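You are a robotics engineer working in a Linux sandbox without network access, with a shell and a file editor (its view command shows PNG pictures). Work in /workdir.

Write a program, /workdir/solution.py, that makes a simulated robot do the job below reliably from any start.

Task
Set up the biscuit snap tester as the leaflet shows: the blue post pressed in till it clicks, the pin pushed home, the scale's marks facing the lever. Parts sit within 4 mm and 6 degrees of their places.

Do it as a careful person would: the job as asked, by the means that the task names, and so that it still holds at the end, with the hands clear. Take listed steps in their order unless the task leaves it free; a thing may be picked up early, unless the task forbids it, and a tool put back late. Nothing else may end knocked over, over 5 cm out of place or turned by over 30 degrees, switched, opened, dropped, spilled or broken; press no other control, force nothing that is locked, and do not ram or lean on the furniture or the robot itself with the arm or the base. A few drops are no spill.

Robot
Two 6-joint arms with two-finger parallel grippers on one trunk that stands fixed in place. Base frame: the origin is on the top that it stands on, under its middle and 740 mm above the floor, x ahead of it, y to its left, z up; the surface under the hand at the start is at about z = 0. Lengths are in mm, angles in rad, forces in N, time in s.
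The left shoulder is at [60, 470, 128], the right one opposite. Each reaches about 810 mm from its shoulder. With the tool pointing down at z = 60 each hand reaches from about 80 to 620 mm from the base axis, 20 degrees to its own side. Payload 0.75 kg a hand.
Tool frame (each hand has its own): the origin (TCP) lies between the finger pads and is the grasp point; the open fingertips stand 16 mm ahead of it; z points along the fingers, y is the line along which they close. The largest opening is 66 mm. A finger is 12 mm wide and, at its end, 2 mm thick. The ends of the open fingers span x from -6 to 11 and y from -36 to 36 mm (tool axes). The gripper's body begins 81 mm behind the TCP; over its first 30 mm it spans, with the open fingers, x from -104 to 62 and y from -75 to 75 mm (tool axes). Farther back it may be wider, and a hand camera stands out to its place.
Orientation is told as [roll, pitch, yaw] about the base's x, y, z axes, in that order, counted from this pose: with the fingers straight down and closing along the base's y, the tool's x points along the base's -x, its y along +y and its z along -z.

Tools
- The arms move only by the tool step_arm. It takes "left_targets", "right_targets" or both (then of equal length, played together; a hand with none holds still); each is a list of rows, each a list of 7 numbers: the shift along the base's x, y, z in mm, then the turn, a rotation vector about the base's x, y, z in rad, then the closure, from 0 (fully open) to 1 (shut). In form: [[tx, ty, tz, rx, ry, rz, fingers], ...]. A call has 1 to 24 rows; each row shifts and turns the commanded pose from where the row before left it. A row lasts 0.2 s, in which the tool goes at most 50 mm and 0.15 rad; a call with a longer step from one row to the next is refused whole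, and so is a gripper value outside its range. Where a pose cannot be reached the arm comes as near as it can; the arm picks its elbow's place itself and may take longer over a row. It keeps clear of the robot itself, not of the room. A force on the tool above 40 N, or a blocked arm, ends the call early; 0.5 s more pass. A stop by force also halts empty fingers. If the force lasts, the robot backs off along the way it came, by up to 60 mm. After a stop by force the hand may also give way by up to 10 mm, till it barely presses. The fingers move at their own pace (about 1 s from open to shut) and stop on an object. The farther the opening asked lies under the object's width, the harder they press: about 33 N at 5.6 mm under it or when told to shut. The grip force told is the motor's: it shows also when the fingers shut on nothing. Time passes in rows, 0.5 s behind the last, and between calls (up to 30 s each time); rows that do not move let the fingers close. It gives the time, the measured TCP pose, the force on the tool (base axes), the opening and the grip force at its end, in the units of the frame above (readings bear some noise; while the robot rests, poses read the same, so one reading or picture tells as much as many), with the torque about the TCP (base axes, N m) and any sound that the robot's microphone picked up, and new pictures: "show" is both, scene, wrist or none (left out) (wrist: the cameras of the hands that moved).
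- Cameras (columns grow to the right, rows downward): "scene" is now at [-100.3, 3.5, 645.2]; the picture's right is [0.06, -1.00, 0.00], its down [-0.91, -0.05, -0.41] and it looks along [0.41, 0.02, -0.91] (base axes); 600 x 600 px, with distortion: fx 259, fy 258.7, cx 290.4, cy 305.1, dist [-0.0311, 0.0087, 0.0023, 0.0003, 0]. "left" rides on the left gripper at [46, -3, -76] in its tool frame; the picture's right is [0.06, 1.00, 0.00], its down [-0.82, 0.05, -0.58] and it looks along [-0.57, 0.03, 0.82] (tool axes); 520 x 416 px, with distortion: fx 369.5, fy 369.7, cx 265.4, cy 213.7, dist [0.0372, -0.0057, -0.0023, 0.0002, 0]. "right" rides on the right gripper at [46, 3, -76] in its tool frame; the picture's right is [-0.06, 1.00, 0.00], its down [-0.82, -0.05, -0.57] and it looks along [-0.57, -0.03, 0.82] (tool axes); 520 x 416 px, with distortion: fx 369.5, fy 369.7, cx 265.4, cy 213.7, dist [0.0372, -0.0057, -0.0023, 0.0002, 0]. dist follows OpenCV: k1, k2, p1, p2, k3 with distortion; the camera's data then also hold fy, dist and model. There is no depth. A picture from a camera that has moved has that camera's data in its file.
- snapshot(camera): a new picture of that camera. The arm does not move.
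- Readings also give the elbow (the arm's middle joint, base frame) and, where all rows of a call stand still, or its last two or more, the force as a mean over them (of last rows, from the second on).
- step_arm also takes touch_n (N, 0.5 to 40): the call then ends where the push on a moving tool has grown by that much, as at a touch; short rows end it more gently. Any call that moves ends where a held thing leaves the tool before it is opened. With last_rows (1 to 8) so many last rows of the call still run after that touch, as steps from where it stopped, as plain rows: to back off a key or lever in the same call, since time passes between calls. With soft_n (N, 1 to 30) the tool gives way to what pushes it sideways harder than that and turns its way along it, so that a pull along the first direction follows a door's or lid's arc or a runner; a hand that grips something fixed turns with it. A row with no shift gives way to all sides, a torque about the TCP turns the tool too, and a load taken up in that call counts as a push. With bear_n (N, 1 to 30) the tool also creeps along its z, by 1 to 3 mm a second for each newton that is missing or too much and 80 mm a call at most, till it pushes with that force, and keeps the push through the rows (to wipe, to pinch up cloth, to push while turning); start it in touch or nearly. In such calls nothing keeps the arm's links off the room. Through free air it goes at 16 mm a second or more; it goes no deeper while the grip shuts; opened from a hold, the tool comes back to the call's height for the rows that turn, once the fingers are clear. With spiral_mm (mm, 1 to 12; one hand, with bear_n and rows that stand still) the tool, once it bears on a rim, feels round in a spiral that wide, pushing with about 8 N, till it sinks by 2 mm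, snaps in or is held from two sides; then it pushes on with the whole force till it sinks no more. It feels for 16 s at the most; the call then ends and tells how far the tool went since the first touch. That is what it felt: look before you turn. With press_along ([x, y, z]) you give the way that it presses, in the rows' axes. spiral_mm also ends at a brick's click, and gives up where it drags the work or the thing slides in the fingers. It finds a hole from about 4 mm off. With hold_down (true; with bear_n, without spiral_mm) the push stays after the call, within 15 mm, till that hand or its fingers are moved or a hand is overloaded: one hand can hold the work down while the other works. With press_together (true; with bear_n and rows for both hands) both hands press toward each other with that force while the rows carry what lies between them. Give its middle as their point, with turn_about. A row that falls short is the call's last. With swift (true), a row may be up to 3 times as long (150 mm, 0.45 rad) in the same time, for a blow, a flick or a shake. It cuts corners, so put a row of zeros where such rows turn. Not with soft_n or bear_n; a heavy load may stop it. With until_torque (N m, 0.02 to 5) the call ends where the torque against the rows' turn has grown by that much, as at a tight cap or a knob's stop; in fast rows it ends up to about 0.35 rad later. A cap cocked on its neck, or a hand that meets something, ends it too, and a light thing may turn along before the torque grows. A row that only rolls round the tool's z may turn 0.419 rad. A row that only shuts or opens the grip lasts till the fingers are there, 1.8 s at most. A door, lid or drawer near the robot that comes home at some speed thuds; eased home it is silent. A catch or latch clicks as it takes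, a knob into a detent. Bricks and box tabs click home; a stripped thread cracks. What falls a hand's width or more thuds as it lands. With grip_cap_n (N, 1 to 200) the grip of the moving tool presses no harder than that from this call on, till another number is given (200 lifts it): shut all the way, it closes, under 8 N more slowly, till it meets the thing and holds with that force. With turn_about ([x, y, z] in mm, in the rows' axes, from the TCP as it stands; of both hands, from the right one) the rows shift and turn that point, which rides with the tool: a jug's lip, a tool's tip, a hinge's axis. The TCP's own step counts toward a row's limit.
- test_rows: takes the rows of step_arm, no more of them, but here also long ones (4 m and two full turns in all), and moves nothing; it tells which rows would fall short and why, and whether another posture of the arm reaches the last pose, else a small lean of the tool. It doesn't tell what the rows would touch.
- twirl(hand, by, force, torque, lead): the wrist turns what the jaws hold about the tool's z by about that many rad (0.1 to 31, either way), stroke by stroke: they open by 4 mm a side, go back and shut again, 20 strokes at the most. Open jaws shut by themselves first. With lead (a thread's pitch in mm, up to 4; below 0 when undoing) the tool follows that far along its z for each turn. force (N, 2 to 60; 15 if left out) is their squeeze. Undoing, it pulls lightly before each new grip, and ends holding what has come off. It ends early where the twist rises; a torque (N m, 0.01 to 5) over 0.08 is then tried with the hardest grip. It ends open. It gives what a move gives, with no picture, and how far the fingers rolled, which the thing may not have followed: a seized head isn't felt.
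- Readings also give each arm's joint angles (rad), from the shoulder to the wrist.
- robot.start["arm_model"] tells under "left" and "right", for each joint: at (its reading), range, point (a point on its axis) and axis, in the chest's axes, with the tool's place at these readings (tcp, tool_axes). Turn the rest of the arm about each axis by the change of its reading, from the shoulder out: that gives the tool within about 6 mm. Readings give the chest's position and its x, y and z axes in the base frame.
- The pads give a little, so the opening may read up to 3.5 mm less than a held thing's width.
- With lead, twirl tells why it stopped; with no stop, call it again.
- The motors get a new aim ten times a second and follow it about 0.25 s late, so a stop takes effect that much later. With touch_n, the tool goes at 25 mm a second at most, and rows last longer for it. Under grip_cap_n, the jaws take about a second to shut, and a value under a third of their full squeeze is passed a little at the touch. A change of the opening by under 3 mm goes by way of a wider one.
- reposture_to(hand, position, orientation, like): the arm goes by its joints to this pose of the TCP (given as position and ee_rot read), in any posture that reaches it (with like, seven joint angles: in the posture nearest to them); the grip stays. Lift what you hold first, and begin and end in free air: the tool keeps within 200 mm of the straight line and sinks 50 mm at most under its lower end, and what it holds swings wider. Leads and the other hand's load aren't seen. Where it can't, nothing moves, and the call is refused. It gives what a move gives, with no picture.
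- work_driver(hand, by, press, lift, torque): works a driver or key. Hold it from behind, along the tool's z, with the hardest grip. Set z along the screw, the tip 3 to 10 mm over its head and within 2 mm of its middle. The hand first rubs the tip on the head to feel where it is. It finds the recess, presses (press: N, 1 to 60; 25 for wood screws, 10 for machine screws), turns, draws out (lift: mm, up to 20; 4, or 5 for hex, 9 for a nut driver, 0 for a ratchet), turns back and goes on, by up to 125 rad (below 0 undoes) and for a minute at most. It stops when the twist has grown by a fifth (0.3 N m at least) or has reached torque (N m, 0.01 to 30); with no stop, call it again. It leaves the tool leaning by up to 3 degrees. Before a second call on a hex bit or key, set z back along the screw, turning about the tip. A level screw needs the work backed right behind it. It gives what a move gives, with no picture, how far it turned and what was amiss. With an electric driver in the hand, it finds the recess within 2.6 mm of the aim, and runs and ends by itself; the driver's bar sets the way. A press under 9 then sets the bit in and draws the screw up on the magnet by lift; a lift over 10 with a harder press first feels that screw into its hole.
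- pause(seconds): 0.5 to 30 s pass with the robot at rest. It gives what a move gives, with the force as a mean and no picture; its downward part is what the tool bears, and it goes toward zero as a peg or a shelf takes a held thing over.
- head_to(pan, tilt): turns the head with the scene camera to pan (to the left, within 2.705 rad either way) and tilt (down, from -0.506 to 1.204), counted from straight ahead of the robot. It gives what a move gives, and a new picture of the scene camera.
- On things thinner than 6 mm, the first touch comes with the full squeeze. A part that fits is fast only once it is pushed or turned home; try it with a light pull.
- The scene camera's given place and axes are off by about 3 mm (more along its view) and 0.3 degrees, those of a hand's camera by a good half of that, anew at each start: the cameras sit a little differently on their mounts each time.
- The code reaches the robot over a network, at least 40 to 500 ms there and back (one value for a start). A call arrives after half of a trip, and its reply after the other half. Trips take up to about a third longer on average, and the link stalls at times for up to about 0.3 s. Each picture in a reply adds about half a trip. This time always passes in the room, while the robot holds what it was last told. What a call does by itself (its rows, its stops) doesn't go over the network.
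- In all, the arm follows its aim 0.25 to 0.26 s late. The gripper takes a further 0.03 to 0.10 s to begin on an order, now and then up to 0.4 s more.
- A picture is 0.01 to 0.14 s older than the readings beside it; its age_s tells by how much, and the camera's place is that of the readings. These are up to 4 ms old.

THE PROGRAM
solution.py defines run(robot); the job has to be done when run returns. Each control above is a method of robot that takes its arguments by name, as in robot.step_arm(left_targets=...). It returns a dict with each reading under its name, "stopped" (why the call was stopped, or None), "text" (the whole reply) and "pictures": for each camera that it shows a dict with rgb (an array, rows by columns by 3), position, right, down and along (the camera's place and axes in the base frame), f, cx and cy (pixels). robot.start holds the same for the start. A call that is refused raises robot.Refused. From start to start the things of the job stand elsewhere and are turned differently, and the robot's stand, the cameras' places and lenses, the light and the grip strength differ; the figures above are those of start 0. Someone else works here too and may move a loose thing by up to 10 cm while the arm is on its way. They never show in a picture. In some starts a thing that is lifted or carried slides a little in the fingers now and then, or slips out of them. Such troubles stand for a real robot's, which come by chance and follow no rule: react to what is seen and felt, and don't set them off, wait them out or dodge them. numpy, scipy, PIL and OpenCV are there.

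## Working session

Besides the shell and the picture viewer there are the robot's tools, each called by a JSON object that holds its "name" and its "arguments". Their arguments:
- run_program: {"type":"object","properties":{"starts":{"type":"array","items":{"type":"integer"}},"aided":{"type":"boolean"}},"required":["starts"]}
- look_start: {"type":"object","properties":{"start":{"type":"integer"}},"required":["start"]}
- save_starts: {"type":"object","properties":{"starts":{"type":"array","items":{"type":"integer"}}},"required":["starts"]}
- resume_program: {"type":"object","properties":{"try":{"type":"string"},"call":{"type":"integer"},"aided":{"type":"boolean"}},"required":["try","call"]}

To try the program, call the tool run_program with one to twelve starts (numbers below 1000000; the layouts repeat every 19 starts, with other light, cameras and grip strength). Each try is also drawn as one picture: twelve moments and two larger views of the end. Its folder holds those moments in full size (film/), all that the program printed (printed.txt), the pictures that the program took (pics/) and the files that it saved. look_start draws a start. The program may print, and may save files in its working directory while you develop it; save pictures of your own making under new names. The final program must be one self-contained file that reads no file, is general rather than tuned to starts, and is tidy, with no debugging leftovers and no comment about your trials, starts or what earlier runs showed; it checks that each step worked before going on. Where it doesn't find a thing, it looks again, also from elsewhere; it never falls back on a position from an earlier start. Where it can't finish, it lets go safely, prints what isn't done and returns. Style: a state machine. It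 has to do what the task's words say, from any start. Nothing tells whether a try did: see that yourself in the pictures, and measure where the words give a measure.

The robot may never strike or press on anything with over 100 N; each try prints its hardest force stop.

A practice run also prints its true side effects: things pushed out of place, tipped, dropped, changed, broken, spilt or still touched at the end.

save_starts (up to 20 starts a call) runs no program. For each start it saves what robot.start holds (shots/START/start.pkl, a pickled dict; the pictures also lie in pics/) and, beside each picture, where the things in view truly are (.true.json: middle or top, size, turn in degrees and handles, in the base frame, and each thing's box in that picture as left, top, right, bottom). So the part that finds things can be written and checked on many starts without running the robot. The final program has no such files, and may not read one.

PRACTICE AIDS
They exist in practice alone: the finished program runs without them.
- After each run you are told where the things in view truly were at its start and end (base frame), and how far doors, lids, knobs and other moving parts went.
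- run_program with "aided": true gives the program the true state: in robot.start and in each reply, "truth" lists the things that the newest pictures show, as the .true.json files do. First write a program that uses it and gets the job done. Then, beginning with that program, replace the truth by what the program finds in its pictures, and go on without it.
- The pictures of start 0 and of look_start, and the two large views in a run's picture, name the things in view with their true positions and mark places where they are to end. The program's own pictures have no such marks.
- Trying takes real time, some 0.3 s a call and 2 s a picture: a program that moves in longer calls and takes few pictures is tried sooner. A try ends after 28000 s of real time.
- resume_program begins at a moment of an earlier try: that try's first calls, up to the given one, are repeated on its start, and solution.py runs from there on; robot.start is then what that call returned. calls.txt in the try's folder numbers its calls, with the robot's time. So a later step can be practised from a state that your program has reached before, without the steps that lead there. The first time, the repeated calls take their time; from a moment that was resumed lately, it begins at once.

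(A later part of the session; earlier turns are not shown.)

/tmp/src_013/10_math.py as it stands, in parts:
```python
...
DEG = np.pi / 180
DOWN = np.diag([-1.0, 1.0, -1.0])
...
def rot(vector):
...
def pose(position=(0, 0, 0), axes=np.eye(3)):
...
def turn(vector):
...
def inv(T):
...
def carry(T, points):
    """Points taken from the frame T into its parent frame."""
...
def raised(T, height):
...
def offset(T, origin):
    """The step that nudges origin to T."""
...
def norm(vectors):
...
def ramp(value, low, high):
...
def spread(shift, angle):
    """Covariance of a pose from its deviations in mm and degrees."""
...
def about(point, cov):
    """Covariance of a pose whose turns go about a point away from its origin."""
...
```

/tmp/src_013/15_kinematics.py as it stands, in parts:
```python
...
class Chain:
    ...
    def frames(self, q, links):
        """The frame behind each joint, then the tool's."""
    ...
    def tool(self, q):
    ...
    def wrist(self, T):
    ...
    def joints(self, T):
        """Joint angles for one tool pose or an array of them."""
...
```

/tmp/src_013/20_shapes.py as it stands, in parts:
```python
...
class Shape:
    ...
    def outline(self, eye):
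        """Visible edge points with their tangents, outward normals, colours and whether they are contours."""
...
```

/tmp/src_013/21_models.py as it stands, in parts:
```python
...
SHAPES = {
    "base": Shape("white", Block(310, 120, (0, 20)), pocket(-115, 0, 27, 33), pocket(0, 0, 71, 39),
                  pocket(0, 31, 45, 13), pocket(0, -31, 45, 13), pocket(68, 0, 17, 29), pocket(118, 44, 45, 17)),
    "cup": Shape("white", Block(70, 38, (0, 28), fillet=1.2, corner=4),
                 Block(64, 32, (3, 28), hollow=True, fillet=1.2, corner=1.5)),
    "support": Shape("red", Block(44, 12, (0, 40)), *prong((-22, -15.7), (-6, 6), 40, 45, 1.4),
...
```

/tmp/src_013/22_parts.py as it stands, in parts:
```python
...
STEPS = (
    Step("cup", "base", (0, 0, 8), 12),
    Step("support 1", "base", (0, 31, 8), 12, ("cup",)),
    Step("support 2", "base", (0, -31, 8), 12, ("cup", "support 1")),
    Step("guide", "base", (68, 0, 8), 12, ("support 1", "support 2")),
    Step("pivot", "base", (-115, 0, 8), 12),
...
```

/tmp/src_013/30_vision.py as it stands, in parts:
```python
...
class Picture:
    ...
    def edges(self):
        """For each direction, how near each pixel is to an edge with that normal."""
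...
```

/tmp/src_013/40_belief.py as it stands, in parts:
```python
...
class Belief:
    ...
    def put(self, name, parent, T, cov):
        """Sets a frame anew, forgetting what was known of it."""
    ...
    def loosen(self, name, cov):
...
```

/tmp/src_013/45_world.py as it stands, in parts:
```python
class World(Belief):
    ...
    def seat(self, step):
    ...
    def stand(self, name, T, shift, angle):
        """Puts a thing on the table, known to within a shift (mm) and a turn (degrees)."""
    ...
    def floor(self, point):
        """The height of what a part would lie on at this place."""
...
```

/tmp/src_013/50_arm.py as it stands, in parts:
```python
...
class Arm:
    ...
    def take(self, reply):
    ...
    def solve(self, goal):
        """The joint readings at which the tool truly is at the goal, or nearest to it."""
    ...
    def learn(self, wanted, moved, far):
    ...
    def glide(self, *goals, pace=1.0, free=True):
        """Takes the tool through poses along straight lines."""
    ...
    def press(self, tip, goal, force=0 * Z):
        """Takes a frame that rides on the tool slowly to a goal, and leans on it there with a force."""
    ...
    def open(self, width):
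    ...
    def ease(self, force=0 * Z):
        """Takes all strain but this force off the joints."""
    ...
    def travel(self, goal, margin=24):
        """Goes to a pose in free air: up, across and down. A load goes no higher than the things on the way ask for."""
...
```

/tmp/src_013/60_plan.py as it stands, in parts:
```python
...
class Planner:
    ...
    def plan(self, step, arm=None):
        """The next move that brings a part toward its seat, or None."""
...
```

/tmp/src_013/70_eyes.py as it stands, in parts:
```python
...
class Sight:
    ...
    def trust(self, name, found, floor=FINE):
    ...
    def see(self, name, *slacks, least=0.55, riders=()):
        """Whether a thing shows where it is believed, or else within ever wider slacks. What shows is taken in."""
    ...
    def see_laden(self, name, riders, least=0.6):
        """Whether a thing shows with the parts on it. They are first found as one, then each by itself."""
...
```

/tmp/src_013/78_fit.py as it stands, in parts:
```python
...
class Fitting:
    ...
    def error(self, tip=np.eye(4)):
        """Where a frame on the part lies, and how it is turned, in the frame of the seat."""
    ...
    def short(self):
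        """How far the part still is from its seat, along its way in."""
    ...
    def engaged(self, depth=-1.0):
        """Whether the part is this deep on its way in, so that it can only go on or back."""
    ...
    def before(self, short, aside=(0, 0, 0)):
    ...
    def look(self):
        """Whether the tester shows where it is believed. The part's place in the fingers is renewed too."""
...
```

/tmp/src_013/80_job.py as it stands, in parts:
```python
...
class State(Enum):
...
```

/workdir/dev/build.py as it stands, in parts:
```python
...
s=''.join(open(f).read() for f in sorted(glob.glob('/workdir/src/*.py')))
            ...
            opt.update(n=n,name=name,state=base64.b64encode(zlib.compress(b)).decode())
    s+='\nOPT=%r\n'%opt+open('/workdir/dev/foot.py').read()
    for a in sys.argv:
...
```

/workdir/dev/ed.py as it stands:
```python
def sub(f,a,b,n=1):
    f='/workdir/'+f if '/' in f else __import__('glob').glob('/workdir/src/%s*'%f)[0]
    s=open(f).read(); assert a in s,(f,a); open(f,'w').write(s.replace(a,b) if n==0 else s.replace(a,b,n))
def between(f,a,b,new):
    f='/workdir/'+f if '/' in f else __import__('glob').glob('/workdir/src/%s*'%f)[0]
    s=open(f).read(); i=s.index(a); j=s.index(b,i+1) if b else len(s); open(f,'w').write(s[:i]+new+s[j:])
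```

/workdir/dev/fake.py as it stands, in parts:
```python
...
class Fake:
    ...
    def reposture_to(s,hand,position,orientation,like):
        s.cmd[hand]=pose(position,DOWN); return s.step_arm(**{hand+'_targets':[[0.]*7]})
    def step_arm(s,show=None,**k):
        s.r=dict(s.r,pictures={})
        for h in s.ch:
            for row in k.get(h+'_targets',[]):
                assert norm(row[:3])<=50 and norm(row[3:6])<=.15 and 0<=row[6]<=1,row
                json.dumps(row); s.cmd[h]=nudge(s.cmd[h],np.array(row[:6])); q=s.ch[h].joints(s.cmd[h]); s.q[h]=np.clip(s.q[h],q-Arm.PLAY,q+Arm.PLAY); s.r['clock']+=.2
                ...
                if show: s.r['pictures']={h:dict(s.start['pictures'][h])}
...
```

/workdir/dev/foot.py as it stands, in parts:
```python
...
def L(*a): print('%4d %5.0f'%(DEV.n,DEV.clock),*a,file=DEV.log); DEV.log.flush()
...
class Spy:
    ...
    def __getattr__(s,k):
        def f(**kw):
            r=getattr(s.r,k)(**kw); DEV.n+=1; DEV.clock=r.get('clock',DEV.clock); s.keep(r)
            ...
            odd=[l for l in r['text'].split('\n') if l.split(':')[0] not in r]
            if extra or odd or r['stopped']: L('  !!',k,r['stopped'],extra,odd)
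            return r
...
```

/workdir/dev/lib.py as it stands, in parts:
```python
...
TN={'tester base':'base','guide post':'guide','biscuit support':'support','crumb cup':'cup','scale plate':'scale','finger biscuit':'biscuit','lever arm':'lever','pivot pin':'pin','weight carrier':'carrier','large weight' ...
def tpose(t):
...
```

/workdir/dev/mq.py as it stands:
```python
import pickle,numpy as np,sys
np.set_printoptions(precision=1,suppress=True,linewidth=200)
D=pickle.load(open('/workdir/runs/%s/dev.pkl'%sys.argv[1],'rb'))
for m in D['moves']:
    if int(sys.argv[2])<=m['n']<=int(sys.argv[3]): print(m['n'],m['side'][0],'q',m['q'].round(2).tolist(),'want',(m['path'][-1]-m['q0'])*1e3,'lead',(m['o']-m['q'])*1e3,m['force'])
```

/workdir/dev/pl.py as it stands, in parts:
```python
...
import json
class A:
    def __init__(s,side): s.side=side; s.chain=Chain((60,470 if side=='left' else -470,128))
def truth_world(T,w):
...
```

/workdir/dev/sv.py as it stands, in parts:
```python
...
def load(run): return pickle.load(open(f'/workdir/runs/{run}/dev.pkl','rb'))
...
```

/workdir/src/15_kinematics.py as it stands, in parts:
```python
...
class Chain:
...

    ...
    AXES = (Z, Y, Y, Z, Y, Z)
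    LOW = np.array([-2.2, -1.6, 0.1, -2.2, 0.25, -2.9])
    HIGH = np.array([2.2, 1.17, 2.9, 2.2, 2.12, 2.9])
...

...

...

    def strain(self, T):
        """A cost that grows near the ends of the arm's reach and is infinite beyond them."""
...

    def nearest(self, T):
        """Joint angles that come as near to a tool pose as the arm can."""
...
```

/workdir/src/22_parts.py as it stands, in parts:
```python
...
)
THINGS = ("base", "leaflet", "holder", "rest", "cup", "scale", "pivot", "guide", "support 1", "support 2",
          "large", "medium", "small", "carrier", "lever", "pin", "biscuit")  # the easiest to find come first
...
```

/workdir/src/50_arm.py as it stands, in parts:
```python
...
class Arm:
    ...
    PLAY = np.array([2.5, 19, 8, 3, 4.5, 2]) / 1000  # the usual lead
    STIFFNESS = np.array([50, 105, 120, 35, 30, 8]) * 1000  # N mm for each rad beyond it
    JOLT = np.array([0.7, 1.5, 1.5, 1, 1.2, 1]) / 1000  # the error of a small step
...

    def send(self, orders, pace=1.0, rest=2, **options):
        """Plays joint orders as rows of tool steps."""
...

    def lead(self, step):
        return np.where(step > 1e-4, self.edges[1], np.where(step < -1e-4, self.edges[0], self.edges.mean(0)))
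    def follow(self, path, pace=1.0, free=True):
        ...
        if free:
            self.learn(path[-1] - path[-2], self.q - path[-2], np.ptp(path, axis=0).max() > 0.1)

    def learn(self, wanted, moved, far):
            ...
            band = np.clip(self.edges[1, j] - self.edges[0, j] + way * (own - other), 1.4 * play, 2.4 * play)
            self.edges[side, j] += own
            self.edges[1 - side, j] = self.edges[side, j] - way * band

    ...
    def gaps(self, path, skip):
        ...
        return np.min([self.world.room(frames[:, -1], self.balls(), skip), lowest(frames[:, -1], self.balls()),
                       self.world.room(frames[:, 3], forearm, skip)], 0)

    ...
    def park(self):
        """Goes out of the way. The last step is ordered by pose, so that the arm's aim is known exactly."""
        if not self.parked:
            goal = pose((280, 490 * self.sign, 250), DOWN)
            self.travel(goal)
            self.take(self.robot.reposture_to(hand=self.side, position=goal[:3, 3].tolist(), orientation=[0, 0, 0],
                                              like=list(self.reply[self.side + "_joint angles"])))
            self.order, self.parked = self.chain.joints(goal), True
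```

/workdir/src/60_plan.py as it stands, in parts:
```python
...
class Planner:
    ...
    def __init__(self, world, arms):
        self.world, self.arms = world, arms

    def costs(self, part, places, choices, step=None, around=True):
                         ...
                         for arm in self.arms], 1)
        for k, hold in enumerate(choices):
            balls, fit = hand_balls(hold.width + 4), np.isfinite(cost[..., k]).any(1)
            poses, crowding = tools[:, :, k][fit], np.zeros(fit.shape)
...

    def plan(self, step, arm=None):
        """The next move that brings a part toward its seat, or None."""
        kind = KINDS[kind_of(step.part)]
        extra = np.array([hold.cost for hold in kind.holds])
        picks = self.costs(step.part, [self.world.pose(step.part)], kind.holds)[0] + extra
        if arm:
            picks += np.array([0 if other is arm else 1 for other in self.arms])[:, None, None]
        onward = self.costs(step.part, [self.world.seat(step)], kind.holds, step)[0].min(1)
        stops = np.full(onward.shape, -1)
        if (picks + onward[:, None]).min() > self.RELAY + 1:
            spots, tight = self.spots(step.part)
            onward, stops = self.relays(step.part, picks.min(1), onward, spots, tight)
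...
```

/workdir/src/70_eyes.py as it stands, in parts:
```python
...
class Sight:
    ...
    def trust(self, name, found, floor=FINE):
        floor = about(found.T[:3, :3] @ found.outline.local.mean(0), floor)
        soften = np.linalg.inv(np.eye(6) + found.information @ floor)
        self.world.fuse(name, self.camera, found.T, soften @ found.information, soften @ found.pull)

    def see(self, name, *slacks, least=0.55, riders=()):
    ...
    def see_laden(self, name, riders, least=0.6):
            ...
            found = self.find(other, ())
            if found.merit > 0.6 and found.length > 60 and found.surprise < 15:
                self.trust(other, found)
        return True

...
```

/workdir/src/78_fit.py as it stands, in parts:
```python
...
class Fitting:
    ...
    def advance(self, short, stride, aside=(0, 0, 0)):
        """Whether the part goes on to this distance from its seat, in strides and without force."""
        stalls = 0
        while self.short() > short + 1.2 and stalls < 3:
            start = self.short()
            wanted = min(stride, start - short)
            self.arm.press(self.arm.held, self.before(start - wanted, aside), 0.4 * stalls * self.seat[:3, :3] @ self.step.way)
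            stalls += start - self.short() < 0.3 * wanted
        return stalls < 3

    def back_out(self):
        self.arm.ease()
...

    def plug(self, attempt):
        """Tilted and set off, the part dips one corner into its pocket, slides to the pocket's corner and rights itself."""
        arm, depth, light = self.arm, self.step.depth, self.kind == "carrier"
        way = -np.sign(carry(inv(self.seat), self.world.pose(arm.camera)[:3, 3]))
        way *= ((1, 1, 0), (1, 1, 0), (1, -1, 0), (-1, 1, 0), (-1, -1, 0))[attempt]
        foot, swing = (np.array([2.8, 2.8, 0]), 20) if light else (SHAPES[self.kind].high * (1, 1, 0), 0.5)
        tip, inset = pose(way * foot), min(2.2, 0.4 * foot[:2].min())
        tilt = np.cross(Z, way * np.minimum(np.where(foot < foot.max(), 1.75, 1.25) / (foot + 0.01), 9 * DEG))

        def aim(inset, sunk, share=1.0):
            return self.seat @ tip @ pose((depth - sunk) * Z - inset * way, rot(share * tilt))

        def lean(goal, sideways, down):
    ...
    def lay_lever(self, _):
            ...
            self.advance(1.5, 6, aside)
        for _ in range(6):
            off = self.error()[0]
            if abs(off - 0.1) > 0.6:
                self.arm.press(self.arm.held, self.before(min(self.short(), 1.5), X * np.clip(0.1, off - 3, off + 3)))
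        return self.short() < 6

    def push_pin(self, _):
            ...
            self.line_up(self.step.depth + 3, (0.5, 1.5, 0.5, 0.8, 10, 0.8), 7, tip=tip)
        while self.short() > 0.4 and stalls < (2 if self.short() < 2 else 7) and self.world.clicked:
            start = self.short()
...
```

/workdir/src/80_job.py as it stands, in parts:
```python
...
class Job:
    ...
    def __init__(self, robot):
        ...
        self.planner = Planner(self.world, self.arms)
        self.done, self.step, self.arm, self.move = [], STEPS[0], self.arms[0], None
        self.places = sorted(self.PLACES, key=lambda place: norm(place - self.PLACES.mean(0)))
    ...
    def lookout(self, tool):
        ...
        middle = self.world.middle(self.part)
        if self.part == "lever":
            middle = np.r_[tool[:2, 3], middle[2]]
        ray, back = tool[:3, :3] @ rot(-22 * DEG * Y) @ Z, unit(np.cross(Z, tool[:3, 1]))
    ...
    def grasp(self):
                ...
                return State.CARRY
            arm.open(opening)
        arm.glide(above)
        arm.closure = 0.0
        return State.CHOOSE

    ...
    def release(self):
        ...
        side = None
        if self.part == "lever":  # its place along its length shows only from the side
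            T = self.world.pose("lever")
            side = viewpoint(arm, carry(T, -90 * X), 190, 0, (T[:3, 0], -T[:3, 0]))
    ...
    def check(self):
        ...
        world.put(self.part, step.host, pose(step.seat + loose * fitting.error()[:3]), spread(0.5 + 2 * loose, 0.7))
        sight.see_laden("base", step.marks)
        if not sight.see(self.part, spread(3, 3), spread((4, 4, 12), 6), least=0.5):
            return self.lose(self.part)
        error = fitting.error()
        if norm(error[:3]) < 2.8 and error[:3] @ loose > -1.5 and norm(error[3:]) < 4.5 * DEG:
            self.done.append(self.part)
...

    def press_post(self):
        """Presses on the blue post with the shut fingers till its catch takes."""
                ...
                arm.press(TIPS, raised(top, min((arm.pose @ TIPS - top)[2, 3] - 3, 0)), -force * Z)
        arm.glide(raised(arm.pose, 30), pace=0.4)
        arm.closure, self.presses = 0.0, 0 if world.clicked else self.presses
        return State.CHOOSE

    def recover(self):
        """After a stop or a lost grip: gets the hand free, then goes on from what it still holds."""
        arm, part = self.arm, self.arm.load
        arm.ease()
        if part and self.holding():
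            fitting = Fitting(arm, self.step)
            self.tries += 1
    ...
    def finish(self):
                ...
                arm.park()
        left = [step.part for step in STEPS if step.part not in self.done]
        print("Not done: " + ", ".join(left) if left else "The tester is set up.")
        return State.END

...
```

```bash
cd /workdir; dev/lp 013_start4 392 417 | grep -v -E "CHOOSE|open|shut|support|guide" | cut -c1-130 | head -50; python3 dev/mq.py 013_start4 404 412
```

```text
392 CHECK pin left
393 #408 p92 base++ .82 s4 l1610 [0 .1 -.9 -.3 .4 .4]
393 #409 p92 pivot .88 s40 l735 [1 .4 -.9 -.3 -3.4 .1]
393 #410 p92 lever .80 s1 l782 [.3 .1 0 -.2 -.3 -.1]
393 #412 p92 pin .87 s6 l268 [-2.7 -.2 -.3 -1.1 -.4 0]
393 seat [-1.1 -.2 -.1 -.6 0 0]
393 READ_SCALE scale left
395 #414 p93 scale .80 s1 l539 [-.3 -1.1 .3 -.3 .1 .4]
395 band True
395 plan scale left w 6 lean 33 cost 3.5 [344.9 322.6 70] spot None
395 APPROACH scale left
397 #416 p94 scale .63 s3 l527 [.1 .1 -.3 .3 -.1 .8]
397 #418 p94 rest .99 s1 l121 [.7 .5 .4 .1 -.1 -.1]
397 plan scale left w 6 lean 33 cost 3.5 [344.8 322.7 70] spot None
397 GRASP scale left
399 trim 1 c .3 [-3.5 .1 -4.2 -.1 .1 0] -> [.9 -.5 .6 -.1 -.1 -.3]
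401 #419 p95 scale .85 s1 l721 [-.1 .6 -.1 .2 0 .4]
402 trim 1 c .5 [-2.3 .5 -4.3 .1 0 .4] -> [-.1 -.2 .4 -.1 .4 0]
404 CARRY scale left
406 #421 p96 scale .83 s1 l745 [.4 -.2 -.2 0 .4 -.3]
406 #423 p96 base+ .99 s1 l184 [-1 .7 .3 0 .1 -.1]
406 FIT scale left
409 trim 3 c 5.4 [.9 -.7 14.2 8.8 -3 .4] -> [-8.1 -4.8 -9.2 1.7 -1.6 1]
410 #426 p97 scale .85 s1 l745 [0 .2 0 .2 0 .1]
410 #428 p97 base+ .90 s1 l588 [-.5 .2 -.1 .1 -.2 -.1]
413 !! step_arm stopped in row 5 (left hand): the force on the tool passed its limit at 40 N (the readings are from after the stop
413 RECOVER scale left
415 CARRY scale left
417 #431 p98 scale .48 s4 l757 [.7 .3 -.1 .2 0 .2]
417 SET_DOWN scale left
404 l q [-0.2, 0.21, 1.88, -0.44, 1.48, 2.37] want [ -0.1 -38.5 -29.    5.   60.7 -30. ] lead [ -0.4 -31.8 -16.4   0.2   4.8  -6. ] [-1.13, -0.34, -5.92]
405 l q [-1.0, 0.89, 0.65, -0.42, 1.25, 0.86] want [ -799.1   688.7 -1244.6    21.6  -224.2 -1500.7] lead [ -1.  -24.4 -15.7  -3.    5.8   3.5] [8.32, -12.32, 2.68]
407 l q [-0.97, 1.07, 0.36, -0.46, 1.48, 0.78] want [  29.6  182.4 -316.1  -41.2  239.1  -85.9] lead [  3.1  11.5 -56.5  -2.3  22.6  -8.3] [-8.66, 12.04, -1.72]
408 l q [-0.97, 1.06, 0.38, -0.46, 1.45, 0.78] want [   0.   111.8 -236.3    0.    90.6  -62.4] lead [   1.5  129.3 -308.8    1.6  136.7  -64.1] [-2.94, 4.88, 0.93]
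409 l q [-0.97, 0.98, 0.54, -0.47, 1.37, 0.82] want [   0.    98.1 -213.9    0.    94.4  -46.8] lead [   0.4  289.6 -645.1    9.6  300.2 -142.5] [11.88, -17.08, 5.8]
411 l q [-0.97, 0.88, 0.73, -0.47, 1.3, 0.86] want [   0.   137.5 -280.6    8.8  143.4  -56.4] lead [    1.    500.  -1054.2    13.9   485.1  -232.8] [10.69, -16.19, 7.08]
412 l q [-0.97, 0.73, 1.0, -0.47, 1.16, 0.93] want [   0.   181.8 -352.9   10.4  165.9  -78.9] lead [   -3.6   793.9 -1611.3    14.2   763.7  -362.8] [13.47, -16.92, 9.51]
```

```bash
cd /workdir; cat > dev/sc.py <<'E'
"""sc.py PREFIX: true seat errors at the end (last truth seen), worst only"""
from lib import *
for d in sorted(glob.glob(f'/workdir/runs/{sys.argv[1]}*')):
    D=pickle.load(open(d+'/dev.pkl','rb')); last={}
    for p in D['pics']:
        for t in p['truth'] or []:
            if t['name'] not in TN: continue
            n,T=tpose(t)
            if n=='support': n='support %d'%(1 if 'base' in last and (inv(last['base'][0])@T)[1,3]>0 else 2)
            last[n]=(T,t['tilt'])
    out=[]; seat={'base':np.eye(4)}
    for st in STEPS:
        seat[st.part]=seat[st.host]@pose(st.seat)
        if st.part not in last: continue
        e=(inv(last['base'][0]@seat[st.part])@last[st.part][0])[:3,3]
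        if st.part=='pin': out.append('pin short %.1f'%(-16-(inv(pose(last['pivot'][0][:3,3],last['base'][0][:3,:3]))@last['pin'][0])[1,3]))
        elif (norm(e)>1.6 or last[st.part][1]>2) and norm(e)<50: out.append('%s %s t%.0f'%(st.part,e.round(1),last[st.part][1]))
    print(d.split('/')[-1],' | '.join(out))
E
python3 dev/sc.py 013; dev/lp 013_start5 424 440 | cut -c1-130 | head -30; dev/lp 013_start2 340 420 | grep -E "large|seat|push|CHECK" | cut -c1-130 | head -50
```

```text
013_start11 pin short 1.0 | carrier [ 0.  0. -2.] t1 | large [ 0.  1. -2.] t1 | medium [ 1.  0. -2.] t1 | small [ 0.   1.  -2.3] t1
013_start12 pin short -0.0 | carrier [ 0.1 -1.2 -2. ] t1 | large [ 1.1 -1.2 -2. ] t1 | medium [ 1.1 -1.2 -2. ] t1 | small [ 1.  -2.2 -2.3] t1
013_start13 cup [-0.1 -2.  11. ] t21 | support 2 [ 2.9 -0.1  5.5] t17 | pin short 28.1
013_start16 pin short 1.0 | carrier [ 0.2 -0.8 -2. ] t1 | large [ 1.2 -0.8 -2. ] t1 | medium [ 1.2 -0.8 -2. ] t1 | small [ 0.2  0.2 -2.3] t1
013_start17 pin short -170.6
013_start2 biscuit [-0.2  2.   0. ] t0 | pin short 2.1 | carrier [-0.2  0.4 -2. ] t1 | large [-1.2  0.2 -2. ] t1 | medium [-0.2  0.4 -2. ] t1 | small [-1.2  0.2 -2.3] t1
013_start3 pin short 0.4 | carrier [ 0.9 -1.8 -2. ] t1 | large [ 0.9 -1.8 -2. ] t1 | medium [ 0.9 -1.8 -2. ] t1 | small [ 0.9 -1.8 -2.3] t1
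013_start4 cup [-1.  -0.2  6. ] t10 | biscuit [-0.5  1.9  0. ] t0 | pin short 2.0 | carrier [ 0.4  0.7 -2. ] t1 | large [ 0.4  0.7 -2. ] t1 | medium [ 1.3  0.9 -2. ] t1 | small [ 1.3  0.9 -2.3] t1
013_start5 biscuit [-0.1  2.   0. ] t0 | lever [-1.5 -0.9  0. ] t1 | pin short 1.1 | carrier [-0.7  0.2 -2. ] t1 | large [-0.7  0.2 -2. ] t1
013_start8 pin short 0.8 | carrier [ 0.2 -0.4 -2. ] t1 | large [ 0.7 -1.3 -2. ] t1 | medium [ 1.6 -0.8 -2. ] t1 | small [ 1.   0.1 -2.3] t1
424 CHECK large right
425 #371 p95 base+++ .80 s0 l1414 [0 .2 -.2 .1 -.2 0]
425 #373 p95 guide .93 s0 l103 [-.1 0 0 0 0 0]
425 #374 p95 scale .78 s1 l496 [.2 .2 .1 .1 -.1 -.3]
425 #375 p95 carrier .84 s1 l594 [-.2 -.1 -.4 -.1 -.2 0]
425 #376 p95 base .87 s0 l249 [.1 -.2 .1 0 0 .1]
425 #377 p95 large .90 s1 l432 [.4 0 -.8 .1 .6 0]
425 seat [.2 0 -.4 .1 .5 0]
425 CHOOSE large right
425 plan medium right w 37 lean 19 cost 3.1 [193.6 -465.3 21.1] spot None
425 APPROACH medium right
428 #379 p96 medium .02 s0 l509 [-.4 -.3 .3 0 .1 0]
428 SEEK medium right
430 search p97 medium False .00 up 1.00
430 SURVEY medium right
433 search p98 medium False .36 up 1.00
434 search p99 medium False .41 up 1.00
435 search p100 medium False .39 up 1.00
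435 CHOOSE medium right
435 SEEK medium right
437 search p101 medium False .00 up 1.00
437 CHOOSE medium right
437 SEEK medium right
439 search p102 medium False .24 up 1.00
439 CHOOSE medium right
439 SEEK medium right
340 CHECK carrier right
341 seat [-.2 -.1 0 -.8 .2 0]
341 plan large right w 50 lean 5 cost 1.7 [176.7 -346.4 21] spot None
341 APPROACH large right
344 #323 p72 large .78 s1 l738 [1 .2 .3 -.1 .3 1.5]
347 #326 p73 large .88 s2 l723 [-.2 -.2 -.7 -.1 .5 1.6]
347 plan large right w 50 lean 5 cost 1.7 [179.1 -347.8 21] spot None
347 GRASP large right
350 #329 p74 large .89 s1 l864 [-.3 -.1 .3 -.4 -.1 .4]
353 CARRY large right
355 #331 p75 large .81 s0 l824 [.2 -.4 0 .2 .2 -.4]
355 FIT large right
358 #338 p76 large .81 s0 l824 [0 0 -.1 .1 .1 -.2]
360 push [-.3 -.5 40.8 -.1 -.1 0]
361 push [.1 .6 35.8 0 0 -.1]
362 push [.3 0 27.1 .1 -.4 .1]
363 push [.6 -.1 17.6 -.1 -.4 .1]
364 push [0 .1 8.5 -.1 -.3 -.1]
365 push [-.1 .1 .1 -.1 -.3 -.1]
365 RELEASE large right
369 CHECK large right
370 #350 p77 large .79 s4 l463 [.1 -.3 -1.6 .7 .1 0]
370 seat [.6 .7 -3.2 2.5 .3 0]
370 CHOOSE large right
370 plan large right w 50 lean 4 cost 2.6 [209.8 -177.2 110.7] spot None
370 APPROACH large right
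373 #352 p78 large .74 s2 l460 [-.6 -.6 .8 -1.3 -.3 .3]
375 #355 p79 large .84 s3 l432 [-.1 1.3 .7 .2 -.9 -5.9]
375 plan large right w 50 lean 4 cost 2.5 [209.3 -175.9 111.5] spot None
375 GRASP large right
379 #358 p80 large .87 s2 l539 [-.2 .2 .2 -.5 -.6 -1.9]
386 FIT large right
386 RELEASE large right
390 CHECK large right
391 #366 p81 large .84 s9 l438 [-1 -.6 -2.2 .7 -1.3 .1]
391 seat [-1.1 -1 -3.1 -.1 -1.2 .1]
391 CHOOSE large right
391 plan large right w 50 lean 5 cost 2.6 [213.1 -177.1 110.8] spot None
391 APPROACH large right
394 #368 p82 large .86 s4 l467 [.9 1 .8 1.3 .8 1.4]
397 #371 p83 large .84 s1 l468 [-.1 .2 -.5 -.2 .5 -.1]
397 plan large right w 50 lean 5 cost 2.4 [212.9 -174.7 111.9] spot None
397 GRASP large right
401 #374 p84 large .93 s1 l548 [.3 .2 .5 -.3 .4 .7]
403 FIT large right
403 RELEASE large right
407 CHECK large right
408 #380 p85 large .90 s1 l452 [-.3 -.1 -.8 .1 -.5 0]
408 seat [-.2 -.2 -.5 .1 -.4 0]
408 CHOOSE large right
```

```bash
cd /workdir; python3 - <<'E'
import pickle
D=pickle.load(open('/workdir/runs/013_start5/dev.pkl','rb'))
for p in D['pics'][95:]:
    print(p['no'],p['cam'][0],[(t['centre'],t.get('box')) for t in p['truth'] or [] if 'medium' in t['name']],end='; ')
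E
grep search runs/013_start5/log.txt | tail -19 | awk '{printf "%s:%s ",$4,$7}'; cd dev; python3 sv.py 013_start5 p96 p97 p100
```

```text
95 r [([194.0, -465.0, 6.0], None)]; 96 r [([97.0, -472.0, 6.0], None)]; 97 r [([97.0, -472.0, 6.0], None)]; 98 s []; 99 s []; 100 s []; 101 r []; 102 r []; 103 r []; 104 r []; 105 r []; 106 r []; 107 r []; 108 r []; 109 r []; 110 l []; 111 l []; 112 l []; 113 l []; 114 l []; 115 l []; p97:0.00 p98:0.36 p99:0.41 p100:0.39 p101:0.00 p102:0.24 p103:0.00 p104:0.08 p105:0.13 p106:0.00 p107:0.00 p108:0.00 p109:0.00 p110:0.00 p111:0.09 p112:0.00 p113:0.00 p114:0.20 p115:0.00 
```

View /workdir/pics/m.png

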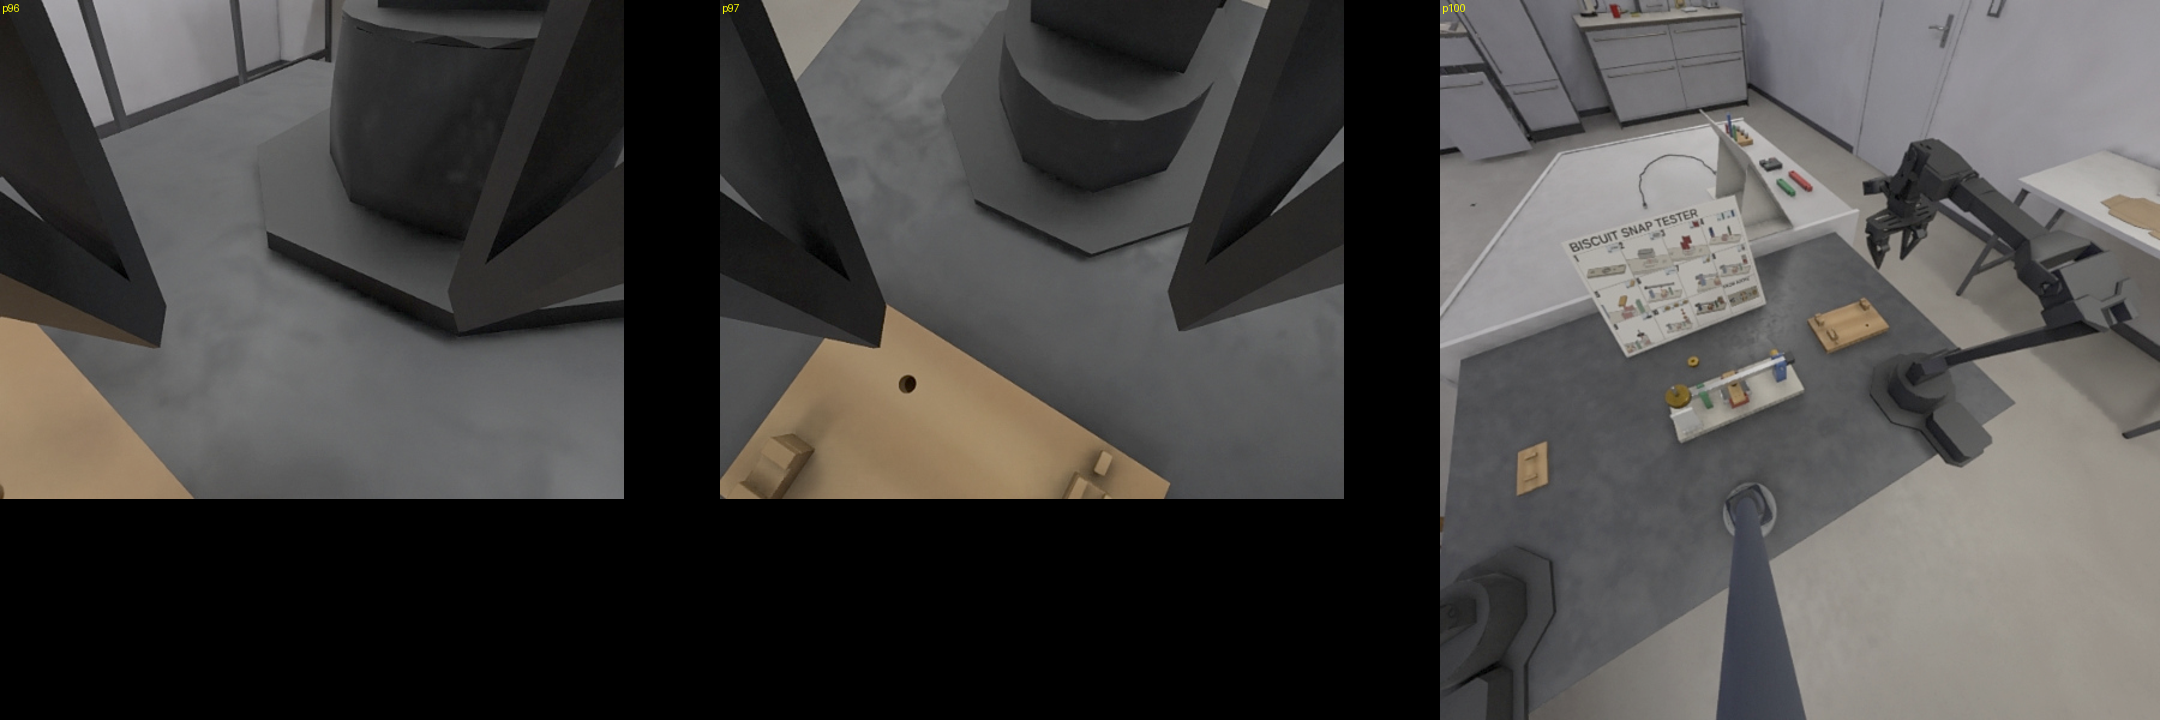

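```bash
cd /workdir; cat > /tmp/e.py <<'E'
import sys; sys.path.insert(0,'/workdir/dev')
from ed import *
sub('15','LOW = np.array([-2.2, -1.6, 0.1,','LOW = np.array([-2.2, -1.6, 0.57,')
between('15','    def strain','    def nearest','''    def elbow_room(self, T):
        """How far the palm is from where the robot would stop it short of the arm's own stand."""
        return norm(T[..., :3, 3] - 80 * T[..., :3, 2] - self.shoulder + 58 * Z) - 180

    def strain(self, T):
        """A cost that grows near the ends of the arm's reach and is infinite beyond them."""
        q, reach, palm = self.joints(T), norm(self.wrist(T)), self.elbow_room(T)
        room = np.minimum(q - self.LOW, self.HIGH - q).min(-1)
        cost = 1.5 * ramp(reach, 540, self.REACH) ** 2 + ramp(reach, 260, 180) + ramp(room, 0.2, 0) + 3 * ramp(palm, 25, -25)
        return np.where((room > 0) & (palm > -25), cost, np.inf)

''')
sub('15','elbow_room','palm_room',0)
between('50','    def send','    def lead','''    def rows(self, orders, pace):
        """Joint orders as rows of tool steps."""
        aims = [self.chain.tool(self.order)]
        for start, end in zip([self.order] + orders, orders):
            tools = [self.chain.tool(q) for q in np.linspace(start, end, 9)]
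            steps = np.array([offset(b, a) for a, b in zip(tools, tools[1:])])
            count = int(8 * max(norm(steps[:, :3]).max() / 42, norm(steps[:, 3:]).max() / 0.135) / pace) + 1
            aims += [self.chain.tool(q) for q in np.linspace(start, end, count + 1)[1:]]
        return [[*offset(b, a).tolist(), self.closure] for a, b in zip(aims, aims[1:])]

    def reaches(self, tool):
        """Whether the robot lets the hand come down to a pose near the arm's stand."""
        if self.chain.palm_room(tool) > 40:
            return True
        rows = self.rows([self.solve(raised(tool, height)) for height in (150, 50, -5)], pace=3)
        return "fall short" not in self.robot.test_rows(**{self.side + "_targets": rows})["text"]

    def send(self, orders, pace=1.0, rest=2, **options):
        rows = self.rows(orders, pace) + [[0.0] * 6 + [self.closure]] * rest
        self.order = [self.order, *orders][-1]
        for first in range(0, len(rows), 24):
            self.take(self.robot.step_arm(**{self.side + "_targets": rows[first:first + 24]}, **options))
            if self.reply["stopped"]:
                self.order = self.q
                raise Stopped
            if "out of reach" in self.reply["text"] or (first + 24 >= len(rows) and np.abs(self.order - self.q).max() > 0.25):
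                self.edges = np.array([-self.PLAY, self.PLAY])
                self.aim_at(self.q)
                raise Stopped

    def aim_at(self, q):
        """Orders joint angles near the present ones by their pose, so that the arm's aim is known exactly."""
        T, self.order = self.chain.tool(q), q
        with suppress(self.robot.Refused):
            self.take(self.robot.reposture_to(
                hand=self.side, position=T[:3, 3].tolist(), like=list(self.reply[self.side + "_joint angles"]),
                orientation=Rotation.from_matrix(T[:3, :3] @ DOWN).as_euler("xyz").tolist()))

''')
between('50','''        """Goes out of the way.''',None,'''        if not self.parked:
            self.travel(pose((280, 490 * self.sign, 250), DOWN))
            self.aim_at(self.order)
            self.parked = True


''')
sub('50','''            self.learn(path[-1] - path[-2], self.q - path[-2], np.ptp(path, axis=0).max() > 0.1)''','''            span = norm(np.ptp([self.chain.tool(q)[:3, 3] for q in path], axis=0))
            self.learn(path[-1] - path[-2], self.q - path[-2], span > 20)''')
sub('50','''            self.edges[side, j] += own
''','''            self.edges[side, j] = np.clip(self.edges[side, j] + own, -self.SAG[j], self.SAG[j])
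''')
sub('50','''    STIFFNESS =''','''    SAG = np.array([20, 75, 60, 40, 55, 25]) / 1000  # the largest one
    STIFFNESS =''')
sub('50','''self.world.room(frames[:, 3], forearm, skip)], 0)''','''self.world.room(frames[:, 3], forearm, skip), self.chain.palm_room(frames[:, -1])], 0)''')
# planner
sub('60','''        self.world, self.arms = world, arms
''','''        self.world, self.arms, self.shunned = world, arms, []

    def shun(self, arm, tool):
        """Makes tool poses like one that has failed dearer."""
        self.shunned.append((self.arms.index(arm), tool))
''')
sub('60','''        for k, hold in enumerate(choices):
            balls''','''        for a, tool in self.shunned:
            cost[:, a] += 2 * np.exp(-(((tools - tool) / (0.2, 0.2, 0.2, 30)) ** 2).sum((-1, -2)))
        for k, hold in enumerate(choices):
            balls''')
sub('60','''    def plan(self, step, arm=None):
        """The next move that brings a part toward its seat, or None."""
''','''    def plan(self, step, arm=None):
        """The next move that brings a part toward its seat, or None."""
        for _ in range(25):
            move = self.cheapest(step, arm)
            if move is None or move.arm.reaches(self.world.pose(step.part) @ move.hold.T):
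                return move
            self.shun(move.arm, self.world.pose(step.part) @ move.hold.T)
        return None

    def cheapest(self, step, arm):
''')
# eyes
sub('70','''        floor = about(found.T[:3, :3] @ found.outline.local.mean(0), floor)
''','''        floor = about(found.T[:3, :3] @ found.outline.local.mean(0), floor)
        if name == "lever" and abs(inv(found.T)[1, 3]) < 30:  # its place along its length shows only from the side
            floor[:3, :3] += 100 * np.outer(found.T[:3, 0], found.T[:3, 0])
''')
sub('70','''            if found.merit > 0.6 and found.length > 60 and found.surprise < 15:
                self.trust(other, found)
''','''            if found.merit > 0.6 and found.length > 60 and found.surprise < 12:
                self.trust(other, found)
            elif found.length > 250 and other != name:
                self.see(other, spread(1, 1.5), least=0.72)
''')
# fit
sub('78','''            wanted = min(stride, start - short)
''','''            wanted = min(stride, start - short, 0.7 * (start - short) + 0.7)
''')
between('78','''        way = -np.sign(carry(inv(self.seat)''','''        def aim''','''        foot, swing = (np.array([2.8, 2.8, 0]), 20) if light else (SHAPES[self.kind].high * (1, 1, 0), 0.5)
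        slopes = np.minimum(np.where(foot < foot.max(), 1.75, 1.25) / (foot + 0.01), 9 * DEG)
        ways = self.corners(slopes)
        way = ways[max(attempt - 1, 0) % len(ways)]
        tip, inset, tilt = pose(way * foot), min(2.2, 0.4 * foot[:2].min()), np.cross(Z, way * slopes)

''')
sub('78','''    def plug(self''','''    def corners(self, slopes):
        """The corners toward which the arm can tilt the part; the one farthest from the camera is liked best."""
        ahead = -np.sign(carry(inv(self.seat), self.world.pose(self.arm.camera)[:3, 3]))
        ways = ahead * [(1, 1, 0), (1, -1, 0), (-1, 1, 0), (-1, -1, 0)]
        tools = [self.before(self.step.depth + 7) @ turn(np.cross(Z, way * slopes)) @ inv(self.arm.held) for way in ways]
        strains = self.arm.chain.strain(np.array([self.arm.chain.tool(self.arm.solve(tool)) for tool in tools]))
        return ways[np.argsort(strains + (0, 0.4, 0.8, 0.9))[:max(np.isfinite(strains).sum(), 1)]]

    def plug(self''')
between('78','''        for _ in range(6):
            off = self.error()[0]''','''        return self.short() < 6''','''        stalls = 0
        for _ in range(7):
            start = self.error()[0]
            if abs(start) < 0.6 or stalls > 1:
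                break
            wanted = np.clip(-start, -2.2, 2.2)
            self.arm.press(self.arm.held, self.before(min(self.short(), 1.5), X * (start + wanted)))
            stalls += (self.error()[0] - start) / wanted < 0.3
''')
between('78','''        while self.short() > 0.4 and stalls''','''            stalls += start''','''        while self.short() > 0.5 and stalls < 7 and self.world.clicked:
            start, home = self.short(), self.short() < 2
            wanted, wiggle = min(6, 0.7 * start + 1.2), bool(stalls) * rot(2.2 * stalls * Y) @ X
            self.arm.press(self.arm.held, self.before(start - wanted, 0.5 * wiggle - 0.3 * Z * self.engaged(4)),
                           self.seat[:3, 1] * 0.4 * stalls)
''')
sub('78','''            stalls += start - self.short() < 0.3 * wanted
        self.look()''','''            stalls = 0 if start - self.short() > 0.3 * wanted else stalls + 1
            if home and stalls > 1:
                break
        self.look()''')
# job
sub('80','''        if self.part == "lever":  # its place along its length shows only from the side
''','''        if self.part == "lever":
''')
sub('80','''        sight.see_laden("base", step.marks)
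        if not sight''','''        if step.host in ("lever", "carrier"):
            world.loosen("lever", spread(0.3, (0.3, 0.5, 0.3)))
        sight.see_laden("base", step.marks)
        if not sight''')
between('80','''        if norm(error[:3]) < 2.8''','''    def press_post''','''        misfit = max(norm(error[:3]) / 4, norm(error[3:]) / (6 * DEG), -error[:3] @ loose / 2)
        if misfit < min(0.6 + 0.15 * self.tries, 1):
            self.done.append(self.part)
        elif misfit < 1.8 and self.tries >= 5:
            self.done.append(self.part)
            self.doubtful.append(self.part)
        return State.CHOOSE

''')
sub('80','self.done, self.step, self.arm, self.move = [], STEPS[0], self.arms[0], None','self.done, self.doubtful, self.step, self.arm, self.move = [], [], STEPS[0], self.arms[0], None')
sub('80','''        left = [step.part for step in STEPS if step.part not in self.done]
''','''        left = [step.part for step in STEPS if step.part not in self.done]
        left += [f"{part} (not quite in place)" for part in self.doubtful] + ["the blue post's click"] * (not self.world.clicked)
''')
sub('80','''        arm.glide(raised(arm.pose, 30), pace=0.4)
        arm.closure, self.presses = 0.0, 0 if world.clicked else self.presses
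''','''        arm.glide(raised(arm.pose, 30), pace=0.4)
        arm.closure = 0.0
        if world.clicked:
            world.put("pivot", "base", pose(SEATS["pivot"]), spread(0.4, 0.5))
            self.presses = 0
''')
sub('22','THINGS = (','SEATS = {step.part: step.seat for step in STEPS}\nTHINGS = (')
sub('80','''            arm.open(opening)
        arm.glide(above)
''','''            arm.open(opening)
            self.planner.shun(arm, tool)
        arm.glide(above)
''')
sub('80','''        arm, part = self.arm, self.arm.load
        arm.ease()
''','''        arm, part = self.arm, self.arm.load
        self.planner.shun(arm, arm.pose)
        arm.ease()
''')
sub('dev/fake.py','    def step_arm','''    def test_rows(s,**k): assert len(list(k.values())[0])<=24; return dict(s.r,text='every row is in reach',pictures={})
    def step_arm''')
sub('dev/foot.py',"if extra or odd or r['stopped']:","if extra or odd or r.get('stopped'):")
sub('dev/foot.py',"L('  !!',k,r['stopped'],","L('  !!',k,r.get('stopped'),")
sub('dev/pl.py',"class A:","class A:\n    def reaches(s,t): return s.chain.palm_room(t)>0")
E
python3 /tmp/e.py; python3 dev/build.py truth; export OMP_NUM_THREADS=1 OPENBLAS_NUM_THREADS=1; (python3 dev/pl.py > /tmp/pl.txt 2>&1 &) ; python3 dev/fake.py 17; python3 dev/fake.py 13; sleep 60; cat /tmp/pl.txt
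```

```text
2146 lines
The tester is set up.
calls 395 pics 83 sim 687.8000000000134 cpu 18 real 18
The tester is set up.
calls 384 pics 83 sim 647.2000000000065 cpu 20 real 21
```

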